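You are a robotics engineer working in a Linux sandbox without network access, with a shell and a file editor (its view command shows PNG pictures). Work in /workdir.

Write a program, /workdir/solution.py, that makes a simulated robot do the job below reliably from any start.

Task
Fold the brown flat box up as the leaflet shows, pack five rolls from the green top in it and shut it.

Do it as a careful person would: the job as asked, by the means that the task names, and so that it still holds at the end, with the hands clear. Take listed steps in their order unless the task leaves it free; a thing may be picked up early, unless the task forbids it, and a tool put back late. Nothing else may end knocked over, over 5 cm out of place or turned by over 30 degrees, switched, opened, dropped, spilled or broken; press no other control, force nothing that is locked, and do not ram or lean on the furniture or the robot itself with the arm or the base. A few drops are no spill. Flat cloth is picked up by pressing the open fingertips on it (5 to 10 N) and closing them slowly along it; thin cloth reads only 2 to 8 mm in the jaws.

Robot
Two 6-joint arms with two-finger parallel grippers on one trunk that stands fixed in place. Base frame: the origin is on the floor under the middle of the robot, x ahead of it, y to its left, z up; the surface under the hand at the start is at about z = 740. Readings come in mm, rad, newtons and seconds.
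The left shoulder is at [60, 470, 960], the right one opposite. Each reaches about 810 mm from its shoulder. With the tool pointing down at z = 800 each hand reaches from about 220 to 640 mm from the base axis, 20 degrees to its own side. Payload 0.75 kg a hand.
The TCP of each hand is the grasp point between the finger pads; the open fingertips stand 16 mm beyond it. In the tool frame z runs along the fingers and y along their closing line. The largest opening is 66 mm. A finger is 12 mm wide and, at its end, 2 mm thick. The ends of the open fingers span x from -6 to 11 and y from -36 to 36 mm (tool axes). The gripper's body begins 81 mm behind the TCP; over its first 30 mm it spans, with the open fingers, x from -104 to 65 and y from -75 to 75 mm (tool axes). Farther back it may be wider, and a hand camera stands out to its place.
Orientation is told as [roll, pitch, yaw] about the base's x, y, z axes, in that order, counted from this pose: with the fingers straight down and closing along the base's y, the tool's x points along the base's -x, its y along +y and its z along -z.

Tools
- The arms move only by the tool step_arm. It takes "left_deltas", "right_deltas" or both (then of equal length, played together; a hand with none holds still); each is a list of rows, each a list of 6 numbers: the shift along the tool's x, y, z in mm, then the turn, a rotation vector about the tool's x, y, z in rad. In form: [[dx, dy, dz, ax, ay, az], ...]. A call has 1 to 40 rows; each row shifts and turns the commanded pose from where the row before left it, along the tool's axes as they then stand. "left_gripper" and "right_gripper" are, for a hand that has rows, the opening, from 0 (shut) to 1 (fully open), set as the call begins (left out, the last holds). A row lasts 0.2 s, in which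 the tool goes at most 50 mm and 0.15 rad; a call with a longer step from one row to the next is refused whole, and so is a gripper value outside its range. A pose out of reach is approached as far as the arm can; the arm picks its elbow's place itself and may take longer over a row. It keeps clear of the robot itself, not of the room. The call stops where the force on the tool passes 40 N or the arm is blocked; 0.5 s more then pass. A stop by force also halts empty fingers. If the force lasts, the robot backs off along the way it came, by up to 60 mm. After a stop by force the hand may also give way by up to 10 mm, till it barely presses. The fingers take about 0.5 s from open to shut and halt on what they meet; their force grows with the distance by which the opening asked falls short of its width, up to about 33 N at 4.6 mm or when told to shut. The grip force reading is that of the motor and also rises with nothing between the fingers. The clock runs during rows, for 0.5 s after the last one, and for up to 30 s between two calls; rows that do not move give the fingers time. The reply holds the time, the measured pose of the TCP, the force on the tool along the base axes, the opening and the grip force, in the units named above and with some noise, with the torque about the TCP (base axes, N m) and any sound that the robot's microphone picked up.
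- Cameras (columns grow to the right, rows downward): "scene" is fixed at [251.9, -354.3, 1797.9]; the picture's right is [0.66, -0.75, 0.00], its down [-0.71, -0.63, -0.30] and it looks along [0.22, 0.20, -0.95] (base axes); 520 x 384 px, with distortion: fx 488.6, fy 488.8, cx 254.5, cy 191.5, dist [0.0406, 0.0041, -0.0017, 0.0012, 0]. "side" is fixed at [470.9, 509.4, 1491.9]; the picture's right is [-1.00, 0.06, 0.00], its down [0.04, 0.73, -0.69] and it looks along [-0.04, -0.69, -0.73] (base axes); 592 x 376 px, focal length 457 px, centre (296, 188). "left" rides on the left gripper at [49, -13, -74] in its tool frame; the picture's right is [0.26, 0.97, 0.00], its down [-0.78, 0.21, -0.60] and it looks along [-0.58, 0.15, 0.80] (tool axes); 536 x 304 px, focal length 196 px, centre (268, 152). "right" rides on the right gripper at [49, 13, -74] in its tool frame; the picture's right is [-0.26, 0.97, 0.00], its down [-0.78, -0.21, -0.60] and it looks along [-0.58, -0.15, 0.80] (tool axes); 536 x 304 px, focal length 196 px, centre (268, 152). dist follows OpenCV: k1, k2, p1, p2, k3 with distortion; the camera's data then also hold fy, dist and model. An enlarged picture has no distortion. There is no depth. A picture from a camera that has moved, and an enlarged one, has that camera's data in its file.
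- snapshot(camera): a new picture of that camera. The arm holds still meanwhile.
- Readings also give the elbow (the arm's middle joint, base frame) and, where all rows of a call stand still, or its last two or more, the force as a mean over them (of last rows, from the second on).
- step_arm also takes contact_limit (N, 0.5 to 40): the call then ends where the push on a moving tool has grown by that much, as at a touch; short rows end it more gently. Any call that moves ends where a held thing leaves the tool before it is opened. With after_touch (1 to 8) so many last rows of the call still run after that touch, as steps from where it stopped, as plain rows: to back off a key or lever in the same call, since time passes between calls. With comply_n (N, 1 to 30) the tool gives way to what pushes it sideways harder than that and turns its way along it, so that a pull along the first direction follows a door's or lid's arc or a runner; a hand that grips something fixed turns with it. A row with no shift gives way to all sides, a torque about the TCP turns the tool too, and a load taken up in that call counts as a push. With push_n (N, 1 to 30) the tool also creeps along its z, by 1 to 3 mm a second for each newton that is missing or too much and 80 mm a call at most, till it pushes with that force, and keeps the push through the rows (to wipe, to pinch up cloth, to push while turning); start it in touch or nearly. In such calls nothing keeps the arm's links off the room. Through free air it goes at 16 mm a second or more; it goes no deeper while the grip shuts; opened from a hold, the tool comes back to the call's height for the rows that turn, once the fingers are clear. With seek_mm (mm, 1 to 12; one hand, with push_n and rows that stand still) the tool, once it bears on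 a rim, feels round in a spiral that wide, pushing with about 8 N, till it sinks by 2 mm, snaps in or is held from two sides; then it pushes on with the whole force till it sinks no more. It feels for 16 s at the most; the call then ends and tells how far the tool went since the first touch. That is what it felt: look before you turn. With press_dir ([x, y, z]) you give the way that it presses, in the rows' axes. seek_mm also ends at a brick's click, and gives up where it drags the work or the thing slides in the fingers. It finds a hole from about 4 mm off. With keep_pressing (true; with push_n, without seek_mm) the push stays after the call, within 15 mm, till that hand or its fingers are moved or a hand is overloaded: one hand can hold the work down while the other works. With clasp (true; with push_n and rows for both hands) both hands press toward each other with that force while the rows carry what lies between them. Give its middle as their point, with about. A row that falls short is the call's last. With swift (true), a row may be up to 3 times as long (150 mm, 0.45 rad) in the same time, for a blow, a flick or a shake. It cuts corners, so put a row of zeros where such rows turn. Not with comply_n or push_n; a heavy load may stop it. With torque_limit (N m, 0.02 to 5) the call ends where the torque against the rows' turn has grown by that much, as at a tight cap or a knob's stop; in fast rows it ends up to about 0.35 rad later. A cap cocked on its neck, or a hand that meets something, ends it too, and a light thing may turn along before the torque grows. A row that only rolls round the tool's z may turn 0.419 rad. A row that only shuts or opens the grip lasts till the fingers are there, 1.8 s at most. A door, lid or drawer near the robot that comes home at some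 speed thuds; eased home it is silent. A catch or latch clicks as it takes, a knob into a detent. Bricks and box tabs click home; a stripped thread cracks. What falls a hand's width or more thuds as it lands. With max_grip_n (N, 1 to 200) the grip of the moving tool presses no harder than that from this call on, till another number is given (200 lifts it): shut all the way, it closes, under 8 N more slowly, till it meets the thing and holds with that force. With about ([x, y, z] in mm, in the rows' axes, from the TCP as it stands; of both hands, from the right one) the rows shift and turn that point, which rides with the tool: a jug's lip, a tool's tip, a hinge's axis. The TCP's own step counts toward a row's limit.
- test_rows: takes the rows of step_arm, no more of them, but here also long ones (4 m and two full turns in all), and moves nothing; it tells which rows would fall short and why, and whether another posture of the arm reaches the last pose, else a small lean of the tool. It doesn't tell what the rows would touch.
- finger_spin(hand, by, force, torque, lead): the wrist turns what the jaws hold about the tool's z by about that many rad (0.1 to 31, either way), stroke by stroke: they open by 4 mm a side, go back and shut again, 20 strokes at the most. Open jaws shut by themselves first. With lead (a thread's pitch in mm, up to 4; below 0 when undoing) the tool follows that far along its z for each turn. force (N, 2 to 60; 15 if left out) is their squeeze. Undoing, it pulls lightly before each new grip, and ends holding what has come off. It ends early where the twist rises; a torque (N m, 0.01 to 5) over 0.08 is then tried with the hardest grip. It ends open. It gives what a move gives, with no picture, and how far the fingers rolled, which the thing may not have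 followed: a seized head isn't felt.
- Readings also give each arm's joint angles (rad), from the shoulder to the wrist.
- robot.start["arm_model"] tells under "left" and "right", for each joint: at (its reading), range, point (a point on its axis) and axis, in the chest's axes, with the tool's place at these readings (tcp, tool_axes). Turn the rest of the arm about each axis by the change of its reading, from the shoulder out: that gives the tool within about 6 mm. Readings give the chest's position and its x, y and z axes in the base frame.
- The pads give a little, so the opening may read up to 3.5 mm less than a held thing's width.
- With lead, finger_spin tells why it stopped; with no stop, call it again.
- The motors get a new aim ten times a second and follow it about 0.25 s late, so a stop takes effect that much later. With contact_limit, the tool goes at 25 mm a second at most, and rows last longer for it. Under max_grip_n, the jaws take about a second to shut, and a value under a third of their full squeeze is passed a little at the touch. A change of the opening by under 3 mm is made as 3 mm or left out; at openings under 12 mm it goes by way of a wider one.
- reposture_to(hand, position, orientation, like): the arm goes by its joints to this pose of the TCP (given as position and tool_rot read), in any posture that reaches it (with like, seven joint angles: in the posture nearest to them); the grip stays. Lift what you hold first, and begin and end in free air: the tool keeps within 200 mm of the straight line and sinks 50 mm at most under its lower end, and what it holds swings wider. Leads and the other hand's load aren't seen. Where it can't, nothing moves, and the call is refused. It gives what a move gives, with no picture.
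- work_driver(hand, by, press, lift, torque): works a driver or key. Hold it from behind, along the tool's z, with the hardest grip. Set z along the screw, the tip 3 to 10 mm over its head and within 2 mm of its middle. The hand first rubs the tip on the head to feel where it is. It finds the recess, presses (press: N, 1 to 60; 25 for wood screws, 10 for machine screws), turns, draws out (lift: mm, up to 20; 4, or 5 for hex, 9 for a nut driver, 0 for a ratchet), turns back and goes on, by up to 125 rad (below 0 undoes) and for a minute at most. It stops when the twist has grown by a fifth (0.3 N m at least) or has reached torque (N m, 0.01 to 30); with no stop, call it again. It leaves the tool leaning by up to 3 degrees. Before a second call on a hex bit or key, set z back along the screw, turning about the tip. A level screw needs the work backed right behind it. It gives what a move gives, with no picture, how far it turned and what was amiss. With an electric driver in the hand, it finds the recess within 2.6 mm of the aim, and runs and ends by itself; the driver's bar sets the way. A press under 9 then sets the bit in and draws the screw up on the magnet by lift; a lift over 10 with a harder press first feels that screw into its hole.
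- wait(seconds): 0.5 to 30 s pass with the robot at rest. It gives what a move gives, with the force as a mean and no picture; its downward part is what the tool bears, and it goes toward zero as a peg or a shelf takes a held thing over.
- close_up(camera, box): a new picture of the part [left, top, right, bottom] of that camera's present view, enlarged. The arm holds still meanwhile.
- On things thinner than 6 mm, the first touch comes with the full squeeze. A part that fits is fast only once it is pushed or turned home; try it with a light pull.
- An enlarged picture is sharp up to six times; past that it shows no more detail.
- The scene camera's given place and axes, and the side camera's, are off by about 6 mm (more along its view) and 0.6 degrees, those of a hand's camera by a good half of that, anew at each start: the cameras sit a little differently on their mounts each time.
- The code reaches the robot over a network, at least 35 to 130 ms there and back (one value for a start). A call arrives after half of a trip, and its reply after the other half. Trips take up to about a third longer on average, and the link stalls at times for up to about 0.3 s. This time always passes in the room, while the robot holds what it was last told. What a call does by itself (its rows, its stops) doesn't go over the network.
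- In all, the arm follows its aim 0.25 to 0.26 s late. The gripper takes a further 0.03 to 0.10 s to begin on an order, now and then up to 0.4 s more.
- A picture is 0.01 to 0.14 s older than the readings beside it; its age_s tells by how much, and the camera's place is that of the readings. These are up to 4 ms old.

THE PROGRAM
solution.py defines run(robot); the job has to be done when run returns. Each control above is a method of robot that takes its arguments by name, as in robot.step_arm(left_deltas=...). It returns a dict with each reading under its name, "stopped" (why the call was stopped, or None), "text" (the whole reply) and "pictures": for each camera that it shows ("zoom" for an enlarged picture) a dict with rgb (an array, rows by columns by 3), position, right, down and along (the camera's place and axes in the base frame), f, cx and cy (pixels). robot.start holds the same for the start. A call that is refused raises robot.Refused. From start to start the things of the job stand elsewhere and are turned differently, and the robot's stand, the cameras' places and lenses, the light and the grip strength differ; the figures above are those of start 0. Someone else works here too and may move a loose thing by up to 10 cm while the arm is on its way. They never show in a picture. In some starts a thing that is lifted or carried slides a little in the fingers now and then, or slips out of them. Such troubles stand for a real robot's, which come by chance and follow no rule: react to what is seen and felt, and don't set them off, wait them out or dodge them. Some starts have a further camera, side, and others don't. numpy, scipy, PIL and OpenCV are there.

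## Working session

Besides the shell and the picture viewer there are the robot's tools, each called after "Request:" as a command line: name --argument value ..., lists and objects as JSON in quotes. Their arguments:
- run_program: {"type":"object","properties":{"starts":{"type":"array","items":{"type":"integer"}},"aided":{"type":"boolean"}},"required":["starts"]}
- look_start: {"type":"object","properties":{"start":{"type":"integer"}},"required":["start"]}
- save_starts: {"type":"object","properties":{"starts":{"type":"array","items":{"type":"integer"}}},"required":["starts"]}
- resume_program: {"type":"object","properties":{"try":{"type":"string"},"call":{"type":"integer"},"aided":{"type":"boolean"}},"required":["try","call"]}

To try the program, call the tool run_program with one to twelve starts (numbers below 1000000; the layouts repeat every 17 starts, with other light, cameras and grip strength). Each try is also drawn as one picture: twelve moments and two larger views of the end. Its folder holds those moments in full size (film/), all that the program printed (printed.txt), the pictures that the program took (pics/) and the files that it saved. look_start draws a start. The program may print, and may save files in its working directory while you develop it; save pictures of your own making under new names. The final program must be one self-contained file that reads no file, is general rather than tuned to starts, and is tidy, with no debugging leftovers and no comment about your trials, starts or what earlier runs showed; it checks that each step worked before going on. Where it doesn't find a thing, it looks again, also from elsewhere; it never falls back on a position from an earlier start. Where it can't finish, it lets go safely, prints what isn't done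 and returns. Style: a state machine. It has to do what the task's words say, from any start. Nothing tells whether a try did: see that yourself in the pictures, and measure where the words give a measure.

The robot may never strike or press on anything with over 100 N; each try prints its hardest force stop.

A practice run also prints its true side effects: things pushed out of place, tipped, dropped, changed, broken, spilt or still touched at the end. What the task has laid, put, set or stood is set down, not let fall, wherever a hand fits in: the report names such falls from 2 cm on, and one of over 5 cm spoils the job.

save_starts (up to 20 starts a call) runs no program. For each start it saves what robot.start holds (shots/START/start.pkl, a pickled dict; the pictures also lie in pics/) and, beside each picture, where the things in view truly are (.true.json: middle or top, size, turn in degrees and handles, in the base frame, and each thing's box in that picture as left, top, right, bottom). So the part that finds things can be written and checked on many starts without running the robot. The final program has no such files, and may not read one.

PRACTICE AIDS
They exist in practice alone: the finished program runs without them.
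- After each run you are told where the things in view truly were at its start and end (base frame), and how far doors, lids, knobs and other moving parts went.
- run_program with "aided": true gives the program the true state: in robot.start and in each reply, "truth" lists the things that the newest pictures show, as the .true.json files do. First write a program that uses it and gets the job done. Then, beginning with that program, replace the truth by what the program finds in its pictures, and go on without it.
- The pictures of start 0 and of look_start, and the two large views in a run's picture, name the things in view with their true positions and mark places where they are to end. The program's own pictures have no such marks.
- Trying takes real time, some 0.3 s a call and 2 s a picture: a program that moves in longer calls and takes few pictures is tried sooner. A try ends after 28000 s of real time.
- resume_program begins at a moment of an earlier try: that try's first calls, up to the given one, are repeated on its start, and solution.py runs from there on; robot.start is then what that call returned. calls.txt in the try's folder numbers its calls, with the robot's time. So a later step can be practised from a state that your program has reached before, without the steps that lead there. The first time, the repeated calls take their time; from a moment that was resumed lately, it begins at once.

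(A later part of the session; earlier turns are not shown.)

```bash
cd /workdir; ls; wc -l src/*; ls runs | tail -3; cat src/1_geometry.py src/2_vision.py
```

```text
build.py
dev
ed.py
l.sh
last.sh
lip.sh
lip2.py
lk.py
lo.sh
lock.sh
mock.py
mock_extra.py
p.sh
passes.py
pics
pk.sh
r.sh
runs
seg.sh
shots
shut.sh
solution.py
src
src_070
src_082
src_101
src_103
src_115
start0
sum.sh
tmp
v.sh
   268 src/1_geometry.py
   373 src/2_vision.py
   119 src/3_world.py
   237 src/4_rig.py
   211 src/5_moves.py
   840 src/6_job.py
   118 src/dev.py
     8 src/x1.py
  2174 total
120_start182
121_start173
122_start183
"""Folds a flat mailer box, packs five rolls into it and shuts it.

The box's frame has its origin under the middle of the base panel. Its x runs to the "far" side wall and its y to the
front wall. Folds are in degrees from flat, lengths in mm.
"""
import collections
import contextlib
import copy
import math
import re

import cv2
import numpy as np
from scipy.spatial.transform import Rotation


class Setback(Exception):
    """A step did not go as it should."""


# ---------------------------------------------------------------------------------------------------------- frames

DOWN = np.diag([-1.0, 1.0, -1.0])
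EX, EY, EZ = np.eye(3)
TABLE_Z = 740.0


def vec(*xs):
    return np.array(xs, float)


def unit(v):
    return np.asarray(v, float) / np.linalg.norm(v)


def sin(degrees):
    return math.sin(math.radians(degrees))


def cos(degrees):
    return math.cos(math.radians(degrees))


def xz(degrees):
    return vec(cos(degrees), 0, sin(degrees))


def bearing(v):
    return math.degrees(math.atan2(v[1], v[0]))


def turn(rotvec):
    return cv2.Rodrigues(np.asarray(rotvec, float))[0]


def turn_deg(axis, degrees):
    return turn(unit(axis) * math.radians(degrees))


def rotvec_of(rot):
    return Rotation.from_matrix(rot).as_rotvec()


def frame(rot=None, pos=None):
    t = np.eye(4)
    if rot is not None:
        t[:3, :3] = rot
    if pos is not None:
        t[:3, 3] = pos
    return t


def inverse(t):
    return frame(t[:3, :3].T, -t[:3, :3].T @ t[:3, 3])


def apply(t, points):
    return np.asarray(points, float) @ t[:3, :3].T + t[:3, 3]


def about(point, rot):
    point = np.asarray(point, float)
    return frame(rot, point - rot @ point)


def shift(*xyz):
    return frame(pos=vec(*xyz))


def nudge(x):
    return frame(turn(x[3:6]), x[:3])


def on_table(x, y, yaw=0.0):
    return frame(turn(EZ * yaw), vec(x, y, TABLE_Z))


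def between(a, b, t):
    return frame(a[:3, :3] @ turn(t * rotvec_of(a[:3, :3].T @ b[:3, :3])), a[:3, 3] + t * (b[:3, 3] - a[:3, 3]))


def apart(a, b):
    """Distance and angle between two poses."""
    d = inverse(a) @ b
    return np.linalg.norm(d[:3, 3]), math.degrees(np.linalg.norm(rotvec_of(d[:3, :3])))


def spaced(poses, step, twist):
    """The path through the poses, without the first, in steps of at most so many mm and rad."""
    out = []
    for a, b in zip(poses, poses[1:]):
        mm, degrees = apart(a, b)
        n = max(1, math.ceil(max(mm / step, math.radians(degrees) / twist) - 1e-6))
        out += [between(a, b, (i + 1) / n) for i in range(n)]
    return out


# ------------------------------------------------------------------------------------------------------------- box

CARD, HALF = 2.7, 1.35
WALL, RIM, LID = 52.9, 7.0, 153.8
FLAP_LENGTH = {"near side": 53.2, "far side": 53.2, "near wing": 44.7, "far wing": 44.7, "tuck": 45.1, "rim": 57.5}
ROLL_RADIUS, ROLL_HEIGHT, ROLLS = 27.0, 20.0, 5


def mirrored(half):
    return half + [(-x, y) for x, y in reversed(half)]


def make_panels():
    """For each panel of the flat blank: its parent, a point of its crease, the crease's axis and its outline."""
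    panels = {
        "base": (None, (0, 0), (1, 0), mirrored([(106.5, -81.6), (106.5, 81.6)])),
        "front": ("base", (0, 81.6), (1, 0), mirrored([(108.0, 81.6), (108.0, 134.5)])),
        "rim": ("front", (0, 134.5), (1, 0), mirrored([(103.8, 134.5), (103.8, 141.5)])),
        "inner": ("rim", (0, 141.5), (1, 0), mirrored([(103.6, 141.5), (100.9, 192.0)])),
        "back": ("base", (0, -81.6), (-1, 0), mirrored([(106.6, -134.4), (106.6, -81.6)])),
        "lid": ("back", (0, -134.4), (-1, 0), mirrored([(102.6, -288.4), (102.6, -134.4)])),
        "tuck": ("lid", (0, -288.2), (-1, 0), mirrored([(85.8, -333.3), (97.6, -288.2)])),
    }
    wall = [(106.5, -79.0), (159.7, -79.0), (159.7, 79.0), (106.5, 79.0)]
    ear = [(109.7, 78.2), (157.7, 78.2), (157.7, 118.2), (147.7, 137.9), (109.7, 137.9)]
    wing = [(102.2, -280.9), (146.9, -264.1), (146.9, -190.6), (138.1, -173.0), (129.2, -159.5), (120.2, -149.6),
            (111.3, -143.5), (102.2, -141.3)]
    for s, side in ((1, "far"), (-1, "near")):
        panels[side + " side"] = ("base", (s * 106.5, 0), (0, -s), [(s * x, y) for x, y in wall][::s])
        for e, end in ((1, "front"), (-1, "back")):
            outline = [(s * x, e * y) for x, y in ear][::s * e]
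            panels[f"{side} {end} ear"] = (side + " side", (0, e * 78.2), (e, 0), outline)
        panels[side + " wing"] = ("lid", (s * 102.2, 0), (0, -s), [(s * x, y) for x, y in wing][::s])
    return panels


PANELS = make_panels()
HINGES = [name for name in PANELS if name != "base"]
CORNERS = {name: np.array([(x, y, z) for z in (-CARD / 2, CARD / 2) for x, y in panel[3]])
           for name, panel in PANELS.items()}


def panel_frames(folds):
    frames = {"base": shift(0, 0, CARD / 2)}
    for name in HINGES:
        parent, point, axis, _ = PANELS[name]
        frames[name] = frames[parent] @ about(vec(*point, 0), turn(vec(*axis, 0) * math.radians(folds.get(name, 0))))
    return frames


def carried_by(hinges):
    """The panels that move with these hinges."""
    moving = set(hinges)
    for name in HINGES:
        if PANELS[name][0] in moving:
            moving.add(name)
    return moving


def crease_frame(name, along=0.0):
    """A frame on a crease of the flat blank: x points out over the flap, z up."""
    _, point, axis, _ = PANELS[name]
    a = vec(*axis, 0)
    return frame(np.column_stack([np.cross(EZ, a), -a, EZ]), vec(*point, CARD / 2) + np.abs(a) * along)


# ------------------------------------------------------------------------------------------------------------- arm

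UPPER, FORE, HAND, CROOK, SHOULDER_STOP = 305.9, 300.0, 199.7, 0.1974, 1.2217
SHOULDER = {"left": vec(60, 470, 960), "right": vec(60, -470, 960)}
OPEN = 66.0
TIP = vec(2.6, 0, 16.0)


def arm_frames(hand, q):
    """Frames of the six links; the last is the TCP."""
    s = 1.0 if hand == "right" else -1.0
    t1 = frame(turn(EZ * s * q[0]), SHOULDER[hand])
    t2 = t1 @ frame(turn(EY * q[1]))
    t3 = t2 @ shift(UPPER * math.sin(CROOK), 0, UPPER * math.cos(CROOK)) @ frame(turn(EY * q[2]))
    t4 = t3 @ shift(0, 0, FORE) @ frame(turn(EZ * s * q[3]))
    t5 = t4 @ frame(turn(EY * q[4]))
    t6 = t5 @ frame(turn(EZ * s * q[5])) @ shift(0, 0, HAND)
    return t1, t2, t3, t4, t5, t6


def wrist_from_shoulder(hand, tool):
    return tool[:3, 3] - HAND * tool[:3, 2] - SHOULDER[hand]


def joints_for(hand, tool, near=None):
    """Joint angles for a pose of the TCP, or None where it is out of reach."""
    s = 1.0 if hand == "right" else -1.0
    w = wrist_from_shoulder(hand, tool)
    d = np.linalg.norm(w)
    if not 60 < d < UPPER + FORE - 0.5:
        return None
    azimuth = math.atan2(w[1], w[0])
    lean = math.atan2(math.hypot(w[0], w[1]), w[2]) - math.acos((UPPER ** 2 + d * d - FORE ** 2) / (2 * UPPER * d))
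    bend = math.pi - math.acos((UPPER ** 2 + FORE ** 2 - d * d) / (2 * UPPER * FORE))
    r = (turn(EZ * azimuth) @ turn(EY * (lean + bend))).T @ tool[:3, :3]
    pitch = math.acos(np.clip(r[2, 2], -1, 1))
    options = []
    for k in (1, -1):
        roll = math.atan2(k * r[1, 2], k * r[0, 2])
        spin = math.atan2(k * r[2, 1], -k * r[2, 0])
        options.append(vec(s * azimuth, lean - CROOK, bend + CROOK, s * roll, k * pitch, s * spin))
    if near is None:
        return options[0]
    return min(options, key=lambda q: np.abs(q - near)[3:].sum())


def jacobian(hand, q):
    """Shift and turn of the TCP for each radian of each joint."""
    s = 1.0 if hand == "right" else -1.0
    links = arm_frames(hand, q)
    columns = []
    for link, axis in zip(links, (s * EZ, EY, EY, s * EZ, EY, s * EZ)):
        a = link[:3, :3] @ axis
        columns.append(np.concatenate([np.cross(a, links[-1][:3, 3] - link[:3, 3]), a]))
    return np.array(columns).T


def pointing(tip, toward=0.0, tilt=0.0, spin=0.0):
    """The tool with the middle of its fingertips at a point, tilted toward a bearing and spun round its own axis."""
    rot = turn_deg(EZ, toward) @ turn_deg(-EY, tilt) @ turn_deg(EZ, spin) @ DOWN
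    return frame(rot, np.asarray(tip, float) - rot @ TIP)


def spare_reach(hand, tool):
    """How much farther the arm could stretch at a pose."""
    w = wrist_from_shoulder(hand, tool)
    d = np.linalg.norm(w)
    short = min(max(math.acos(w[2] / d) - CROOK - SHOULDER_STOP, 0), 1)
    return UPPER * math.cos(short) + math.sqrt(FORE ** 2 - (UPPER * math.sin(short)) ** 2) - d


def is_handy(hand, tool):
    """Whether the arm reaches a pose with some room and with its wrist bent."""
    return spare_reach(hand, tool) > 12 and joints_for(hand, tool)[4] > 0.15


def within_reach(hand, tool, spare=14.0):
    """The pose, tilted about its fingertips as far as the arm needs to get there."""
    tip = apply(tool, TIP)
    axis = np.cross(tip - SHOULDER[hand], EZ)
    for tilt in range(0, 46):
        tilted = about(tip, turn_deg(axis, tilt)) @ tool
        if spare_reach(hand, tilted) > spare:
            return tilted
    return None
# -------------------------------------------------------------------------------------------------------- pictures

CARD_HUE, TOP_HUE = vec(0.175, -0.275), vec(-0.29, -0.17)


def ramp(values, low, high):
    return np.clip((values - low) / (high - low), 0, 1)


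def colour_cast(hues):
    """By how much a picture's hues (log red and log blue over green) lie off those of the card and the green top."""
    cast = np.zeros(2)
    for known, radius in (([TOP_HUE], 0.2), ([TOP_HUE, CARD_HUE], 0.09), ([TOP_HUE, CARD_HUE], 0.06)):
        offsets = (hues[:, None] - known).reshape(-1, 2)
        near = offsets[np.linalg.norm(offsets - cast, axis=1) < radius]
        cast = np.median(near, 0) if len(near) > 60 else cast
    return cast


class View:
    """One picture with its camera. Its layer `card` is 1 on brown card, -1 on the green top and 0 elsewhere."""

    def __init__(self, name, picture):
        self.name = name
        right, down = unit(picture["right"]), np.asarray(picture["down"], float)
        down = unit(down - right * (down @ right))
        self.given = frame(np.column_stack([right, down, np.cross(right, down)]), picture["position"])
        self.pose, self.joints, self.box = self.given, None, None
        self.f = vec(picture["f"], picture.get("fy", picture["f"]))
        self.centre = vec(picture["cx"], picture["cy"]) - 0.5
        self.dist = np.asarray(picture.get("dist", np.zeros(5)), float)
        self.size = picture["rgb"].shape[1::-1]
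        smooth = cv2.GaussianBlur(picture["rgb"].astype(np.float32), (0, 0), 0.8) + 4.0
        self.light = np.ascontiguousarray(smooth[..., 1])
        self.white = np.log(np.minimum(smooth[..., 0], smooth[..., 2]))
        hues = np.log(smooth[..., ::2] / self.light[..., None])
        self.cast = colour_cast(hues[::4, ::4][self.light[::4, ::4] > 50])
        red, blue = np.moveaxis(hues - self.cast.astype(np.float32), 2, 0)
        self.tone = red - blue
        self.card = (ramp(red, 0.03, 0.09) * ramp(-blue, 0.11, 0.18) - ramp(-red, 0.08, 0.15)) * ramp(self.light, 14, 26)
        self.shade = np.log(self.light + 15)
        self.hidden = np.zeros(self.size[::-1], np.uint8)

    def hide(self, tool, width):
        """Leaves a gripper's fingers out of what is taken for the box."""
        for side in (1, -1):
            rails = np.stack([finger_section(side, width, back) for back in (-2, 100)], 1)
            corners = np.vstack([clipped(rail) for rail in apply(inverse(self.pose) @ tool, rails)])
            if len(corners) >= 3:
                fill_hull(self.hidden, self.pixels(corners))

    def pixels(self, points):
        """Pixel places of points given in the camera's frame."""
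        xy = points[..., :2] / np.maximum(points[..., 2:], 1.0)
        if self.dist.any():
            k1, k2, p1, p2, k3 = self.dist[:5]
            r2 = np.minimum((xy ** 2).sum(-1), 1.0)
            x, y = xy[..., 0], xy[..., 1]
            g = 1 + r2 * (k1 + r2 * (k2 + r2 * k3))
            xy = np.stack([x * g + 2 * p1 * x * y + p2 * (r2 + 2 * x * x),
                           y * g + p1 * (r2 + 2 * y * y) + 2 * p2 * x * y], -1)
        return xy * self.f + self.centre

    def project(self, points):
        return self.pixels(apply(inverse(self.pose), points))

    def inside(self, pixels, margin=1.0):
        return ((pixels > margin) & (pixels < vec(*self.size) - 1 - margin)).all(-1)

    def shows(self, pixels, margin=1.0):
        return self.inside(pixels, margin) & (self.sample(self.hidden, pixels) == 0)

    @staticmethod
    def sample(layer, pixels):
        p = np.clip(pixels, -9, 9999).astype(np.float32)
        rows = p.reshape(len(p), -1, 2)
        values = cv2.remap(layer, rows[..., 0], rows[..., 1], cv2.INTER_LINEAR, borderMode=cv2.BORDER_REPLICATE)
        return values.reshape(p.shape[:-1])

    def from_above(self, layer, grid):
        """A layer's values at a grid of points, and which of them are in the picture."""
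        at = self.project(grid)
        return self.sample(layer, at), self.inside(at) & (apply(inverse(self.pose), grid)[..., 2] > 0)


def finger_section(side, width, back):
    """The corners of a finger, with some room round it, so far behind its tip (tool frame)."""
    return np.array([(x, side * (width / 2 + y), TIP[2] - back)
                     for x in (-3 - 0.35 * back, 8 + 0.22 * back) for y in (-1 + 0.05 * back, 4 + 0.46 * back)])


def level_grid(low, high, cell, z):
    x, y = np.meshgrid(np.arange(low[0], high[0], cell), np.arange(low[1], high[1], cell), indexing="ij")
    return np.dstack([x, y, np.full(x.shape, z)])


def on_panel(name, points):
    """Which points of a panel's plane lie within its outline."""
    corners = np.array(PANELS[name][3], float)
    sides, to = np.roll(corners, -1, 0) - corners, points[:, None, :2] - corners
    return (sides[:, 0] * to[..., 1] > sides[:, 1] * to[..., 0]).all(1)


def make_edges(name, spacing=4.0):
    """Points along a panel's edges, the edge's direction there, and whether it is cut rather than creased."""
    corners = np.array(PANELS[name][3], float)
    points, ways = [], []
    for a, b in zip(corners, np.roll(corners, -1, 0)):
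        count = int(np.linalg.norm(b - a) / spacing)
        for i in range(count):
            point = a + (b - a) * (i + 0.5) / count
            on_tab = name == "inner" and point[1] > 190 and 38 < abs(point[0]) < 78
            if not on_tab:
                points.append([*point, 0.0])
                ways.append([*unit(b - a), 0.0])
    points, ways = np.array(points), np.array(ways)
    return points, ways, ~np.any([on_panel(other, points + 2 * np.cross(ways, EZ)) for other in PANELS], 0)


EDGES = {name: make_edges(name) for name in PANELS}


def clipped(polygon, nearest=8.0):
    """The part of a polygon that lies before the camera."""
    if polygon[:, 2].min() >= nearest:
        return polygon
    out = []
    for a, b in zip(polygon, np.roll(polygon, -1, 0)):
        if a[2] >= nearest:
            out.append(a)
        if (a[2] >= nearest) != (b[2] >= nearest):
            out.append(a + (b - a) * (nearest - a[2]) / (b[2] - a[2]))
    return np.array(out).reshape(-1, 3)


def fill_hull(mask, pixels):
    cv2.fillConvexPoly(mask, cv2.convexHull((np.clip(pixels, -8000, 8000) * 8).astype(np.int32)), 1, shift=3)


def box_mask(view, box_in_camera, frames, panels=PANELS):
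    mask = np.zeros(view.size[::-1], np.uint8)
    for name in panels:
        faces = np.split(apply(box_in_camera @ frames[name], CORNERS[name]), 2)
        corners = np.vstack([clipped(face) for face in faces])
        if len(corners) >= 3:
            fill_hull(mask, view.pixels(corners))
    return mask


def edges_in_view(view, name, panel_in_camera):
    """A panel's edge points in the picture: on the panel, their pixels, normals there, and pixels for a mm."""
    points, ways, _ = EDGES[name]
    placed = apply(panel_in_camera, points)
    at = view.pixels(placed)
    keep = (placed[:, 2] > 25) & view.shows(at, 3)
    along = (view.pixels(apply(panel_in_camera, points + ways)) - at)[keep]
    normals = along[:, ::-1] * (1, -1) / np.maximum(np.linalg.norm(along, axis=1), 1e-6)[:, None]
    return points[keep], at[keep], normals, view.f[0] / placed[keep, 2]


def card_edges(view, at, normals, halves):
    """How far along each normal, within so many pixels, brown card gives way to green or grey; nan where it doesn't."""
    index, rows = np.arange(49), np.arange(len(at))
    steps = np.outer(halves, np.linspace(-1, 1, 49))
    lines = at[:, None] + normals[:, None] * steps[..., None]
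    tone, card, light = (view.sample(layer, lines) for layer in (view.tone, view.card, view.light))
    seen = view.shows(lines, 0)
    ahead = index + 2 * np.clip(np.round(62 / halves), 1, 14).astype(int)[:, None]
    beyond = rows[:, None], np.minimum(ahead, 48)
    ground = ((card < -0.3) | ((np.abs(tone) < 0.15) & (light > 60))) & seen
    drop = tone - tone[beyond]
    good = (drop > 0.3) & (card > 0.5) & seen & ground[beyond] & (ahead <= 48)
    j = np.argmax(np.where(good, drop - 0.1 * np.abs(index + ahead - 48) / 24, -9), 1)
    part = np.clip((tone - tone[beyond][rows, j, None]) / np.maximum(drop[rows, j, None], 0.3), 0, 1)
    part = part * ((index >= j[:, None]) & (index <= ahead[rows, j, None]))
    return np.where(good[rows, j], steps[rows, j] + (part.sum(1) - 0.5) * halves / 24, np.nan)


class Outline:
    """The points where the card is seen to end against the green top, near the model's outline."""

    def __init__(self, view, box_in_camera, frames, reach, panels):
        self.view, self.groups = view, []
        mask = box_mask(view, box_in_camera, frames)
        for name in panels:
            placed = box_in_camera @ frames[name]
            points, middle, normals, scales = edges_in_view(view, name, placed)
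            for normal in (normals, -normals) if len(points) else ():
                rise = ((view.pixels(apply(placed, points + EZ)) - middle) * normal).sum(1)
                edge = points + np.outer(np.sign(rise), EZ) * CARD / 2
                at = view.pixels(apply(placed, edge))
                beyond = at[:, None] + normal[:, None] * (1.5 + np.outer(scales, [0.5, 2.0, 4.0]))[..., None]
                free = view.sample(mask, beyond).max(1) == 0
                if free.any():
                    offsets = card_edges(view, at, normal, np.maximum(reach * scales, 2.0) + 3.0)
                    found = free & np.isfinite(offsets)
                    if found.any():
                        self.groups.append((name, edge[found], (at + normal * offsets[:, None])[found],
                                            (normal / np.maximum(scales, 1.5)[:, None])[found]))
        self.count = sum(len(group[1]) for group in self.groups)

    def misfit(self, box_in_camera, frames):
        return np.concatenate([((self.view.pixels(apply(box_in_camera @ frames[name], points)) - at) * normals).sum(1)
                               for name, points, at, normals in self.groups])


def outline_clash(view, box_in_camera, frames):
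    """The share of the model's outline at which the picture shows green within it or card outside it."""
    mask = box_mask(view, box_in_camera, frames)
    agree = clash = 0
    for name in PANELS:
        _, at, normals, scales = edges_in_view(view, name, box_in_camera @ frames[name])
        if len(at):
            step = normals * (2 + 4 * scales)[:, None]
            probes = np.stack([at + step, at - step], 1)
            within = view.sample(mask, probes) > 0
            seen = view.sample(view.card, probes) * np.where(within, 1, -1)
            seen = seen[(within[:, 0] != within[:, 1]) & view.shows(probes).all(1)]
            agree += (seen > 0.5).all(1).sum()
            clash += (seen < -0.5).any(1).sum()
    return (clash + 2) / (agree + clash + 2)


def edge_support(view, box_in_camera, frames, panels=PANELS, play=1.0):
    """How much of these panels' edges the picture shows within `play` mm of the model's, and how much it lacks."""
    placed = {name: box_in_camera @ frames[name] for name in PANELS}
    points = np.vstack([apply(placed[name], EDGES[name][0]) for name in panels])
    ways = np.vstack([EDGES[name][1] @ placed[name][:3, :3].T for name in panels])
    cut = np.concatenate([EDGES[name][2] for name in panels])
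    at = view.pixels(points)
    visible = (points[:, 2] > 25) & view.shows(at, 3)
    for name in PANELS:
        into = inverse(placed[name])
        eye, local = into[:3, 3], apply(into, points)
        behind = local[:, 2] * np.sign(eye[2]) < -1.0
        through = eye + (local - eye) * (eye[2] / np.where(behind, eye[2] - local[:, 2], 1))[:, None]
        visible &= ~(behind & on_panel(name, through))
    if not visible.any():
        return np.zeros(2)
    along = (view.pixels(points + ways) - at)[visible]
    length = np.maximum(np.linalg.norm(along, axis=1), 1e-6)
    normals = along[:, ::-1] * (1, -1) / length[:, None]
    halves = (HALF + play) * view.f[0] / points[visible, 2] + 0.5
    lines = at[visible, None] + normals[:, None] * np.outer(halves, np.linspace(-1, 1, 9))[..., None]
    (shade, tone, card), (shade2, tone2, card2) = (
        [view.sample(layer, lines + k * normals[:, None]) for layer in (view.shade, view.tone, view.card)]
        for k in (-1.2, 1.2))
    step = np.maximum(ramp(np.abs(shade - shade2), 0.06, 0.16), ramp(np.abs(tone - tone2), 0.12, 0.3))
    found = (step * (np.maximum(card, card2) > 0.4) * (np.minimum(shade, shade2) > 3.75)).max(1)
    known = cut[visible] & (np.abs(card) > 0.4).all(1) & (np.abs(card2) > 0.4).all(1)
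    _, cell = np.unique(at[visible] // 8 @ (1, 1000), return_inverse=True)
    crowding = np.maximum(np.bincount(cell, np.minimum(length, 2.5))[cell] / 2.5, 1)
    return np.array([found, known * (1 - found)]) @ (np.minimum(length, 1) / crowding)


def likeness(view, box_in_camera, frames, panels=PANELS, play=1.0):
    """A score for the edges that the model shares with the picture, and for the card rather than green it covers."""
    covered = view.card[box_mask(view, box_in_camera, frames) > view.hidden].sum()
    scale = view.f[0] / (view.given[2, 3] - TABLE_Z)
    return edge_support(view, box_in_camera, frames, panels, play) @ (1, -0.7) + covered / scale ** 2 / 80


def likely_folds(sights, folds, options, count=4):
    """The few options for some folds, unlike each other, whose edges the pictures show best."""
    moving = carried_by(options[0])
    scores = [sum(likeness(*sight, panel_frames({**folds, **option}), moving, 2.0) for sight in sights)
              for option in options]
    chosen = []
    for index in np.argsort(scores)[::-1]:
        option = options[index]
        if len(chosen) < count and all(max(abs(option[name] - other[name]) for name in option) > 8 for other in chosen):
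            chosen.append(option)
    return chosen


def find_box(view, folds, near, yaws):
    """Place and yaw at which the box's shape best fits the card that a fixed camera sees, and how well."""
    cell, half = 4.0, 96
    grid = level_grid((-60, -900), (960, 560), cell, TABLE_Z)
    card, seen = view.from_above(view.card, grid)
    card = (card * seen).astype(np.float32)
    frames, eye = panel_frames(folds), view.pose[:3, 3]
    best = (-np.inf, None)
    for yaw in yaws:
        shape = np.zeros((2 * half + 1, 2 * half + 1), np.uint8)
        for name in PANELS:
            rays = apply(on_table(*near, yaw) @ frames[name], CORNERS[name]) - eye
            shadow = (eye + rays * (TABLE_Z - eye[2]) / rays[:, 2:])[:, :2]
            fill_hull(shape, ((shadow - near) / cell + half)[:, ::-1])
        around = cv2.dilate(shape, np.ones((13, 13), np.uint8)) - shape
        score = cv2.filter2D(card, -1, (shape / shape.sum() - around / around.sum()).astype(np.float32) / 2,
                             borderType=cv2.BORDER_CONSTANT)
        i, j = np.unravel_index(np.argmax(score), score.shape)
        best = max(best, (score[i, j], (*grid[i, j, :2], yaw)), key=lambda entry: entry[0])
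    return vec(*best[1]), best[0]


def find_rolls(view, low, high, floor=TABLE_Z, cell=1.5):
    """Middles of the white rolls that lie flat between two corners, the clearest first."""
    grid = level_grid(np.subtract(low, 40), np.add(high, 40), cell, floor + ROLL_HEIGHT)
    white, seen = view.from_above(view.white, grid)
    card, _ = view.from_above(view.card, grid)
    offsets = level_grid((-39, -39), (39.1, 39.1), cell, 0)
    radius, angle = np.hypot(offsets[..., 0], offsets[..., 1]), np.arctan2(offsets[..., 1], offsets[..., 0])

    def mean(layer, inner, outer, part=True):
        area = ((radius >= inner) & (radius < outer) & part).astype(np.float32)
        return cv2.filter2D(layer.astype(np.float32), -1, area / area.sum(), borderType=cv2.BORDER_CONSTANT)

    ring = np.sort([mean(white, 16, 26, np.cos(angle - k * math.pi / 4) > 0.92) for k in range(8)], 0)[1]
    contrast = np.minimum(ring - mean(white, 0, 10), ring - mean(white, 29, 37))
    valid = (mean(seen, 0, 37) > 0.99) & (mean(np.abs(card), 29, 39) > 0.3)
    sharp = np.where(valid & (contrast > 0.3), mean(white, 21, 27) - mean(white, 27.5, 33), 0)
    rolls = []
    while sharp.max() > 0.15:
        middle = grid[np.unravel_index(np.argmax(sharp), sharp.shape)]
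        distance = np.linalg.norm(grid - middle, axis=2)
        weights = np.where(distance < 5, np.maximum(sharp - 0.85 * sharp.max(), 0), 0)
        rolls.append(np.tensordot(weights, grid[..., :2], 2) / weights.sum())
        sharp[distance < 45] = 0
    return rolls


def fingertip_outline(side, width):
    """Points on the outline of one fingertip as its hand camera sees it, with the outline's direction (tool frame)."""
    a, b, c = (vec(x, side * (width / 2 + y), TIP[2]) for x, y in ((-2.1, 0), (7.2, 0), (7.2, 3.1)))
    from_a, from_c = vec(-0.35, side * 0.1, -1), vec(0.22, side * 0.39, -1)
    backs = np.arange(3, 30, 2.5)
    points = [a + (b - a) * t for t in (0.25, 0.4, 0.6, 0.75)]
    points += [a + from_a * t for t in backs] + [c + from_c * t for t in backs]
    return np.array(points), np.array([EX] * 4 + [-from_a] * len(backs) + [from_c] * len(backs))


def robust_step(misfit, jac, x, centre, prior, scale, noise=0.0):
    """Least squares with Cauchy weights and a Gaussian prior, linear about x; gives the estimate and its information."""
    y = x
    for _ in range(4):
        r = misfit + jac @ (y - x)
        w = 1 / (1 + (r / scale) ** 2) / max(scale, noise) ** 2
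        info = jac.T @ (jac * w[:, None]) + prior
        y = y - np.linalg.solve(info, jac.T @ (w * r) + prior @ (y - centre))
    return y, info


def fit_mount(view, mount, width):
    """The hand camera's true place on the tool, from where it sees the open fingertips; None if it doesn't see them."""
    x, sigma = np.zeros(6), vec(2.5, 2.5, 4, 0.005, 0.005, 0.005)
    for reach in (14, 8, 4, 2, 2):
        into, found = inverse(mount @ nudge(x)), []
        steps = np.arange(-reach - 3, reach + 3.01, 0.25)
        for side in (1, -1):
            points, ways = fingertip_outline(side, width)
            at = view.pixels(apply(into, points))
            along = view.pixels(apply(into, points + ways)) - at
            normals = side * along[:, ::-1] * (1, -1) / np.linalg.norm(along, axis=1)[:, None]
            lines = view.sample(view.light, at[:, None] + normals[:, None] * steps[:, None])
            for point, pixel, normal, line in zip(points, at, normals, lines):
                dark, bright = line[:-20], line[20:]
                score = np.where((dark < 0.55 * bright) & (dark < 70), (bright - dark) / (dark + 20), 0)
                j = int(np.argmax(score))
                if score[j] > 0.6:
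                    part = np.clip((bright[j] - line[j:j + 21]) / (bright[j] - dark[j]), 0, 1)
                    found.append((point, pixel + normal * (steps[j] + (part.sum() - 0.5) * 0.25), normal))
        if len(found) < 30:
            return None
        points, pixels, normals = (np.array(column) for column in zip(*found))

        def misfit(y):
            return ((view.pixels(apply(inverse(mount @ nudge(y)), points)) - pixels) * normals).sum(1)

        jac = np.column_stack([(misfit(x + e) - misfit(x)) / e.sum() for e in np.diag(sigma * 1e-3)])
        x, _ = robust_step(misfit(x), jac, x, np.zeros(6), np.diag(sigma ** -2), reach / 5)
    return mount @ nudge(x) if (np.abs(misfit(x)) < 0.5).sum() >= 36 else None
```

```bash
cd /workdir; cat src/3_world.py src/4_rig.py
```

```text
# ----------------------------------------------------------------------------------------------------------- world

PLACE = slice(0, 3)
FOLDS = slice(3, 17)
FIXED_CAMERA = {"scene": slice(17, 23), "side": slice(23, 29)}
JOINT_OFFSET = {"left": slice(29, 35), "right": slice(35, 41)}
PLAY = {"left": slice(41, 47), "right": slice(47, 53)}
MOUNT_TURN = {"left": slice(53, 56), "right": slice(56, 59)}
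PLAY_SIGMA = vec(0.6, 0.6, 0.6, 0.002, 0.002, 0.002)


def fold_index(name):
    return FOLDS.start + HINGES.index(name)


class World:
    """Kalman estimate of the box's place and folds, of the arms' joint offsets and of the cameras' mounts."""

    def __init__(self):
        self.x, sigma = np.zeros(59), np.zeros(59)
        sigma[PLACE], sigma[FOLDS] = (30, 30, 0.1), 0.05
        for part in FIXED_CAMERA.values():
            sigma[part] = (6, 6, 10, 0.01, 0.01, 0.01)
        for hand in SHOULDER:
            sigma[JOINT_OFFSET[hand]] = (0.015, 0.015, 0.02, 0.04, 0.04, 0.04)
            sigma[PLAY[hand]], sigma[MOUNT_TURN[hand]] = PLAY_SIGMA, 0.005
        self.cov = np.diag(sigma ** 2)

    def box(self, x=None):
        return on_table(*(self.x if x is None else x)[PLACE])

    def folds(self, x=None):
        return dict(zip(HINGES, (self.x if x is None else x)[FOLDS]))

    def fold(self, name):
        return self.x[fold_index(name)]

    def reset(self, index, value, sigma):
        self.x[index] = value
        self.cov[index, :] = self.cov[:, index] = 0
        self.cov[index, index] = sigma ** 2

    def expect(self, folds, sigma):
        for name, angle in folds.items():
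            self.reset(fold_index(name), angle, sigma)

    def loosen(self, mm, degrees):
        self.cov[PLACE, PLACE] += np.diag(vec(mm, mm, math.radians(degrees)) ** 2)

    def moved_to(self, box):
        self.x[PLACE] = *box[:2, 3], math.radians(bearing(box[:, 0]))
        self.loosen(8, 3)

    def tool(self, hand, q, x=None):
        return arm_frames(hand, q + (self.x if x is None else x)[JOINT_OFFSET[hand]])[-1]

    def camera(self, view, x=None):
        x = self.x if x is None else x
        if view.name in FIXED_CAMERA:
            return view.given @ nudge(x[FIXED_CAMERA[view.name]])
        return (self.tool(view.name, view.joints, x) @ nudge(x[PLAY[view.name]])
                @ about(TIP, turn(x[MOUNT_TURN[view.name]])) @ view.mount)

    def box_in(self, view, x=None):
        return inverse(self.camera(view, x)) @ self.box(x)

    def fit(self, view, x, reaches, panels):
        """The estimate and its covariance after fitting these panels' outline from x on; None without enough of it."""
        parts = [PLACE, FOLDS] + [table[view.name] for table in (FIXED_CAMERA, JOINT_OFFSET, PLAY, MOUNT_TURN)
                                  if view.name in table]
        steps, prior = np.diag(np.sqrt(np.diag(self.cov)) * 1e-3), np.linalg.inv(self.cov)
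        for reach in reaches:
            placed, frames = self.box_in(view, x), panel_frames(self.folds(x))
            outline = Outline(view, placed, frames, reach, panels)
            if outline.count < 12:
                return None
            misfit, jac = outline.misfit(placed, frames), np.zeros((outline.count, len(x)))
            for part in parts:
                for i in np.flatnonzero(steps.diagonal()[part] > (1e-4 if part is FOLDS else 0)) + part.start:
                    y = x + steps[i]
                    moved = (placed, panel_frames(self.folds(y))) if part is FOLDS else (self.box_in(view, y), frames)
                    jac[:, i] = (outline.misfit(*moved) - misfit) / steps[i, i]
            x, info = robust_step(misfit, jac, x, self.x, prior, max(reach / 4, 0.4), 0.5)
        cov = np.linalg.inv(info)
        return x, (cov + cov.T) / 2

    def see(self, view, options=(), reach=12, earlier=()):
        """Takes in a picture of the box and tells whether the model fits it.

        It chooses among the options for unsure folds, with the help of earlier pictures of the box as it stands.
        """
        sights = [(other, other.box) for other in earlier]
        if view.name in PLAY:
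            for i, sigma in enumerate(PLAY_SIGMA):
                self.reset(PLAY[view.name].start + i, 0.0, sigma)
        steady = [name for name in PANELS if not options or name not in carried_by(options[0])]
        x = (self.fit(view, self.x, [r for r in (40, 24, 12, 6) if r <= reach], steady) or [self.x])[0]
        trials = []
        for option in likely_folds([(view, self.box_in(view, x))] + sights, self.folds(x), options) if options else [{}]:
            trial, guess = copy.deepcopy(self), x.copy()
            trial.expect(option, 6.0)
            guess[FOLDS] = np.where([name in option for name in HINGES], trial.x[FOLDS], x[FOLDS])
            fitted = trial.fit(view, guess, (8, 4, 2, 1.5), PANELS)
            if fitted:
                seen = view, self.box_in(view, fitted[0]), panel_frames(self.folds(fitted[0]))
                shown, lacking = edge_support(*seen)
                if outline_clash(*seen) < 0.25 and lacking < 0.4 * shown:
                    surprise = np.minimum(((fitted[0] - self.x)[FOLDS] / 15) ** 2, 10).sum()
                    support = sum(likeness(*sight, seen[2]) for sight in [seen[:2]] + sights)
                    trials.append((support - surprise, fitted))
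        if not trials:
            return False
        _, fitted = max(trials, key=lambda trial: trial[0])
        self.x, self.cov = fitted
        for name in options[0] if options else ():
            if self.cov[fold_index(name), fold_index(name)] > 9:
                self.expect({name: self.fold(name)}, 3.0)
        view.pose, view.box = self.camera(view), self.box_in(view)
        return True
# ------------------------------------------------------------------------------------------------------------ arms

LEVER = vec(450, 450, 350, 200, 200, 40)
STIFFNESS = vec(43, 265, 227, 10.4, 37, 10.4) * 1e3
FULL_GRIP = 200


def pose_read(reading, hand):
    rot = Rotation.from_euler("xyz", reading[hand + "_tool_rot"]).as_matrix() @ DOWN
    return frame(rot, reading[hand + "_position"])


def row_of(a, b):
    d = inverse(a) @ b
    return [float(x) for x in (*d[:3, 3], *rotvec_of(d[:3, :3]))]


class Hand:
    """One arm with its gripper and camera. It is led by its joints, ahead of them by what their friction takes."""

    def __init__(self, name, robot, world):
        self.name, self.robot, self.world = name, robot, world
        self.read(robot.start)
        self.learned = {1: np.zeros(6), -1: np.zeros(6)}
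        self.taken_at, self.clicks, self.other = None, 0, None
        self.start_here()
        picture = robot.start["pictures"][name]
        self.given_mount, self.fitted_mount = inverse(self.reading) @ View(name, picture).given, None
        self.view(picture)

    def read(self, reading):
        self.reading = pose_read(reading, self.name)
        listed = np.delete(reading[self.name + "_joint angles"], 2)
        q = joints_for(self.name, self.reading, listed)
        self.q = listed if q is None or abs(listed[4]) < 0.1 else q
        self.width, self.grip = reading[self.name + "_width"], reading[self.name + "_grasp_force"]
        self.force = np.linalg.norm(reading[self.name + "_ft_force"])

    def start_here(self):
        self.sent, self.aim = self.reading, self.q.copy()
        self.way, self.lag, self.run_up, self.press = np.zeros(6), np.zeros(6), np.zeros(6), 0.0

    def drop_plans(self):
        """Forgets what was planned and not played."""
        commanded = joints_for(self.name, self.sent, self.q)
        self.aim, self.press = self.q.copy(), 0.0
        self.lag = np.zeros(6) if commanded is None else np.clip(self.q - commanded, -0.03, 0.03)

    @property
    def pose(self):
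        return self.world.tool(self.name, self.q)

    @property
    def goal(self):
        return self.world.tool(self.name, self.aim)

    def joints(self, pose):
        offset = self.world.x[JOINT_OFFSET[self.name]]
        q = joints_for(self.name, pose, self.aim + offset)
        if q is None:
            raise Setback(f"a pose is out of the {self.name} hand's reach")
        return q - offset

    def wrist_turn(self, pose):
        """How far the last joint is turned at a pose; large where it is out of reach."""
        q = joints_for(self.name, pose)
        return 9.0 if q is None else abs(q[5])

    def friction_lag(self, q, way):
        behind = apply(arm_frames(self.name, q)[-1], vec(0, 0, -90))
        reach = np.linalg.norm((behind - SHOULDER[self.name])[:2])
        forward = vec(-4, -17, -6, -3, -7, -4) * 1e-3 + self.learned[1]
        backward = vec(3, max(12 + 0.1 * (reach - 280), 12), 10, 4, 3, 3) * 1e-3 + self.learned[-1]
        return np.where(way > 0, forward, backward)

    def plan(self, poses, step=30.0, twist=0.11, press=0.0, at=0.0):
        """Commands that carry the tool through true poses, at last pressing down with a point of its closing line."""
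        commands, self.run_up = [], np.zeros(6)
        poses = spaced([self.goal] + list(poses), step, twist)
        for pose, push in zip(poses, np.linspace(self.press, press, len(poses) + 1)[1:]):
            q = self.joints(pose)
            dq = q - self.aim
            way = np.where(np.abs(dq) < 1e-6, self.way, np.sign(dq))
            self.run_up = np.where(way == self.way, self.run_up, 0) + np.abs(dq)
            self.lag += np.clip(self.friction_lag(q, way) - self.lag, -8 * np.abs(dq), 8 * np.abs(dq))
            self.aim, self.way = q, way
            wrench = np.concatenate([-push * EZ, np.cross(pose[:3, :3] @ (TIP + at * EY), -push * EZ)])
            lead = jacobian(self.name, q).T @ wrench / STIFFNESS
            lead[1] *= np.interp(self.lag[1], (-0.01, 0.02), (1.0, 1.35))
            commands.append(arm_frames(self.name, q - self.lag + lead)[-1])
        self.press = press
        return commands

    def correction(self):
        """The next command that takes up what is left of the joints' misses."""
        miss = self.aim - self.q
        for j in np.flatnonzero(np.abs(miss) * LEVER > 0.5):
            way = np.sign(miss[j])
            ahead = self.q[j] - (self.aim[j] - self.lag[j])
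            usual = self.friction_lag(self.aim, np.full(6, way))[j]
            if way != self.way[j] or way * (ahead - usual) > 0.004:
                self.lag[j] = usual + way * 0.002
            else:
                self.lag[j] -= 0.8 * miss[j]
            self.way[j] = way
        return arm_frames(self.name, self.aim - self.lag)[-1]

    def send(self, commands, width=None, grip=None):
        """Plays commands, with an opening in mm and a limit on the grip in N."""
        orders, stops = {} if grip is None else {"max_grip_n": grip}, 0
        if width is not None:
            orders[self.name + "_gripper"] = float(np.clip(width / OPEN, 0, 1))
        while commands:
            commands = spaced([self.sent] + commands, 48, 0.14)
            part, commands = commands[:40], commands[40:]
            orders[self.name + "_deltas"] = [row_of(a, b) for a, b in zip([self.sent] + part, part)]
            reply = self.robot.step_arm(**orders)
            self.read(reply)
            self.other.read(reply)
            self.sent = part[-1]
            self.listen(reply)
            beyond = next((key for key in reply if "out of reach" in key), None)
            if reply["stopped"]:
                row, kept = re.search(r"row (\d+)", reply["stopped"]), self.other.sent
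                self.other.sent = self.other.reading
                self.reset_commands(reply)
                stops += 1
                if not ("left the tool" in reply["stopped"] and row) or self.taken_at is not None or stops > 4:
                    self.other.start_here()
                    self.start_here()
                    raise Setback(reply["stopped"])
                commands = part[int(row.group(1)) - 1:] + commands
                if self.other.press or self.other.width < 20:
                    self.other.send([kept])
            elif beyond:
                self.reset_commands(reply)
                self.start_here()
                raise Setback(beyond)

    def reset_commands(self, reply):
        """After a stop the commanded pose is not known; this makes it that of the readings."""
        position, angles, joints = (list(reply[f"{self.name}_{key}"]) for key in ("position", "tool_rot", "joint angles"))
        self.sent = self.reading
        with contextlib.suppress(self.robot.Refused):
            self.listen(self.robot.reposture_to(hand=self.name, position=position, orientation=angles, like=joints))

    def listen(self, reply):
        self.clicks += str(reply.get("heard", "")).count("click")

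    def push(self, poses, width=None, grip=None, settle=0, tolerance=1.0, **way):
        """Goes through poses, in touch with something or not, and corrects the last up to `settle` times."""
        self.send(self.plan(poses, **way), width, grip)
        self.settle(settle, tolerance)

    def move(self, poses, width=None, grip=None, settle=0, tolerance=1.0, **way):
        """Goes through poses in free air, and learns from the miss how the joints lag."""
        self.send(self.plan(poses, **way), width, grip)
        for j in np.flatnonzero(self.run_up > 0.02):
            self.learned[int(self.way[j])][j] += 0.4 * np.clip(self.q[j] - self.aim[j], -0.015, 0.015)
        self.settle(settle, tolerance)

    def settle(self, times, tolerance):
        for _ in range(times):
            mm, degrees = apart(self.goal @ shift(*TIP), self.pose @ shift(*TIP))
            if mm < tolerance and degrees < tolerance / 2:
                return
            self.send([self.correction()])

    def set_width(self, width, rows=2, grip=None):
        self.send([self.sent] * rows, width, grip)

    def travel(self, goal, width=None, above=110.0, then=(), **way):
        """Goes up, across and down to a pose, turning the wrist the way that keeps it off its stops."""
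        a, b = self.pose, goal.copy()
        a[2, 3], b[2, 3] = max(a[2, 3], TABLE_Z + above), max(b[2, 3], TABLE_Z + above)
        a, b = (pose if (near := within_reach(self.name, pose, 6)) is None else near for pose in (a, b))
        qa = self.joints(a) + self.world.x[JOINT_OFFSET[self.name]]
        qb = joints_for(self.name, b)
        if qb is None:
            raise Setback(f"a pose is out of the {self.name} hand's reach")
        if abs(qb[3]) > 2:
            qb = joints_for(self.name, b, np.zeros(6))
        path = [frame(arm_frames(self.name, qa + k * (qb - qa))[-1][:3, :3], a[:3, 3] + k * (b - a)[:3, 3])
                for k in np.linspace(0, 1, 7)]
        path = [pose if (near := within_reach(self.name, pose, 5)) is None else near for pose in path]
        grip = FULL_GRIP if self.taken_at is None else None
        self.move(path + [goal, *then], width, grip, step=45, twist=0.13, **way)

    def view(self, picture):
        view = View(self.name, picture)
        if self.fitted_mount is None and self.width > OPEN - 4:
            self.fitted_mount = fit_mount(view, self.given_mount, self.width)
        q = joints_for(self.name, view.given @ inverse(self.given_mount), self.q)
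        view.joints = self.q.copy() if q is None or abs(self.q[4]) < 0.1 else q
        view.mount = self.given_mount if self.fitted_mount is None else self.fitted_mount
        view.pose = self.world.camera(view)
        return view

    def look(self):
        view = self.view(self.robot.snapshot(camera=self.name)["pictures"][self.name])
        view.hide(view.pose @ inverse(view.mount), self.width)
        view.hide(self.other.pose, self.other.width)
        return view


def jaws(base, side, point, roll, width, lean=0.0):
    """Jaws that close along a frame's x, with the inner fingertip at a point and the outer one rolled up."""
    rot = turn_deg(-EY, roll) @ turn_deg(EX, lean) @ np.column_stack([side * EY, side * EX, -EZ])
    return base @ frame(rot, point - rot @ (TIP - side * width / 2 * EY))


class Across:
    """Poses of a hand whose jaws close across one of the box's creases, in that crease's frame."""

    def __init__(self, hand, name, along=0.0, lean=0.0):
        self.hand, self.local, self.lean = hand, crease_frame(name, along), lean
        turns = {}
        for self.side in (1, -1):
            upright = within_reach(hand.name, self.inner(vec(0, 0, 20), 0, OPEN, 0))
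            turns[self.side] = 9.0 if upright is None else hand.wrist_turn(upright)
        self.side = min(turns, key=turns.get)

    @property
    def frame(self):
        return self.hand.world.box() @ self.local

    def inner(self, point, roll, width, lean=None):
        return jaws(self.frame, self.side, point, roll, width, self.lean if lean is None else lean)

    def middle(self, point, roll, width, lean=None):
        return self.inner(point - width / 2 * xz(roll), roll, width, lean)

    def outer(self, point, roll, width=OPEN, lean=None):
        return self.inner(point - width * xz(roll), roll, width, lean)

    def inner_tip(self):
        return apply(inverse(self.frame) @ self.hand.pose, TIP - self.side * self.hand.width / 2 * EY)
```

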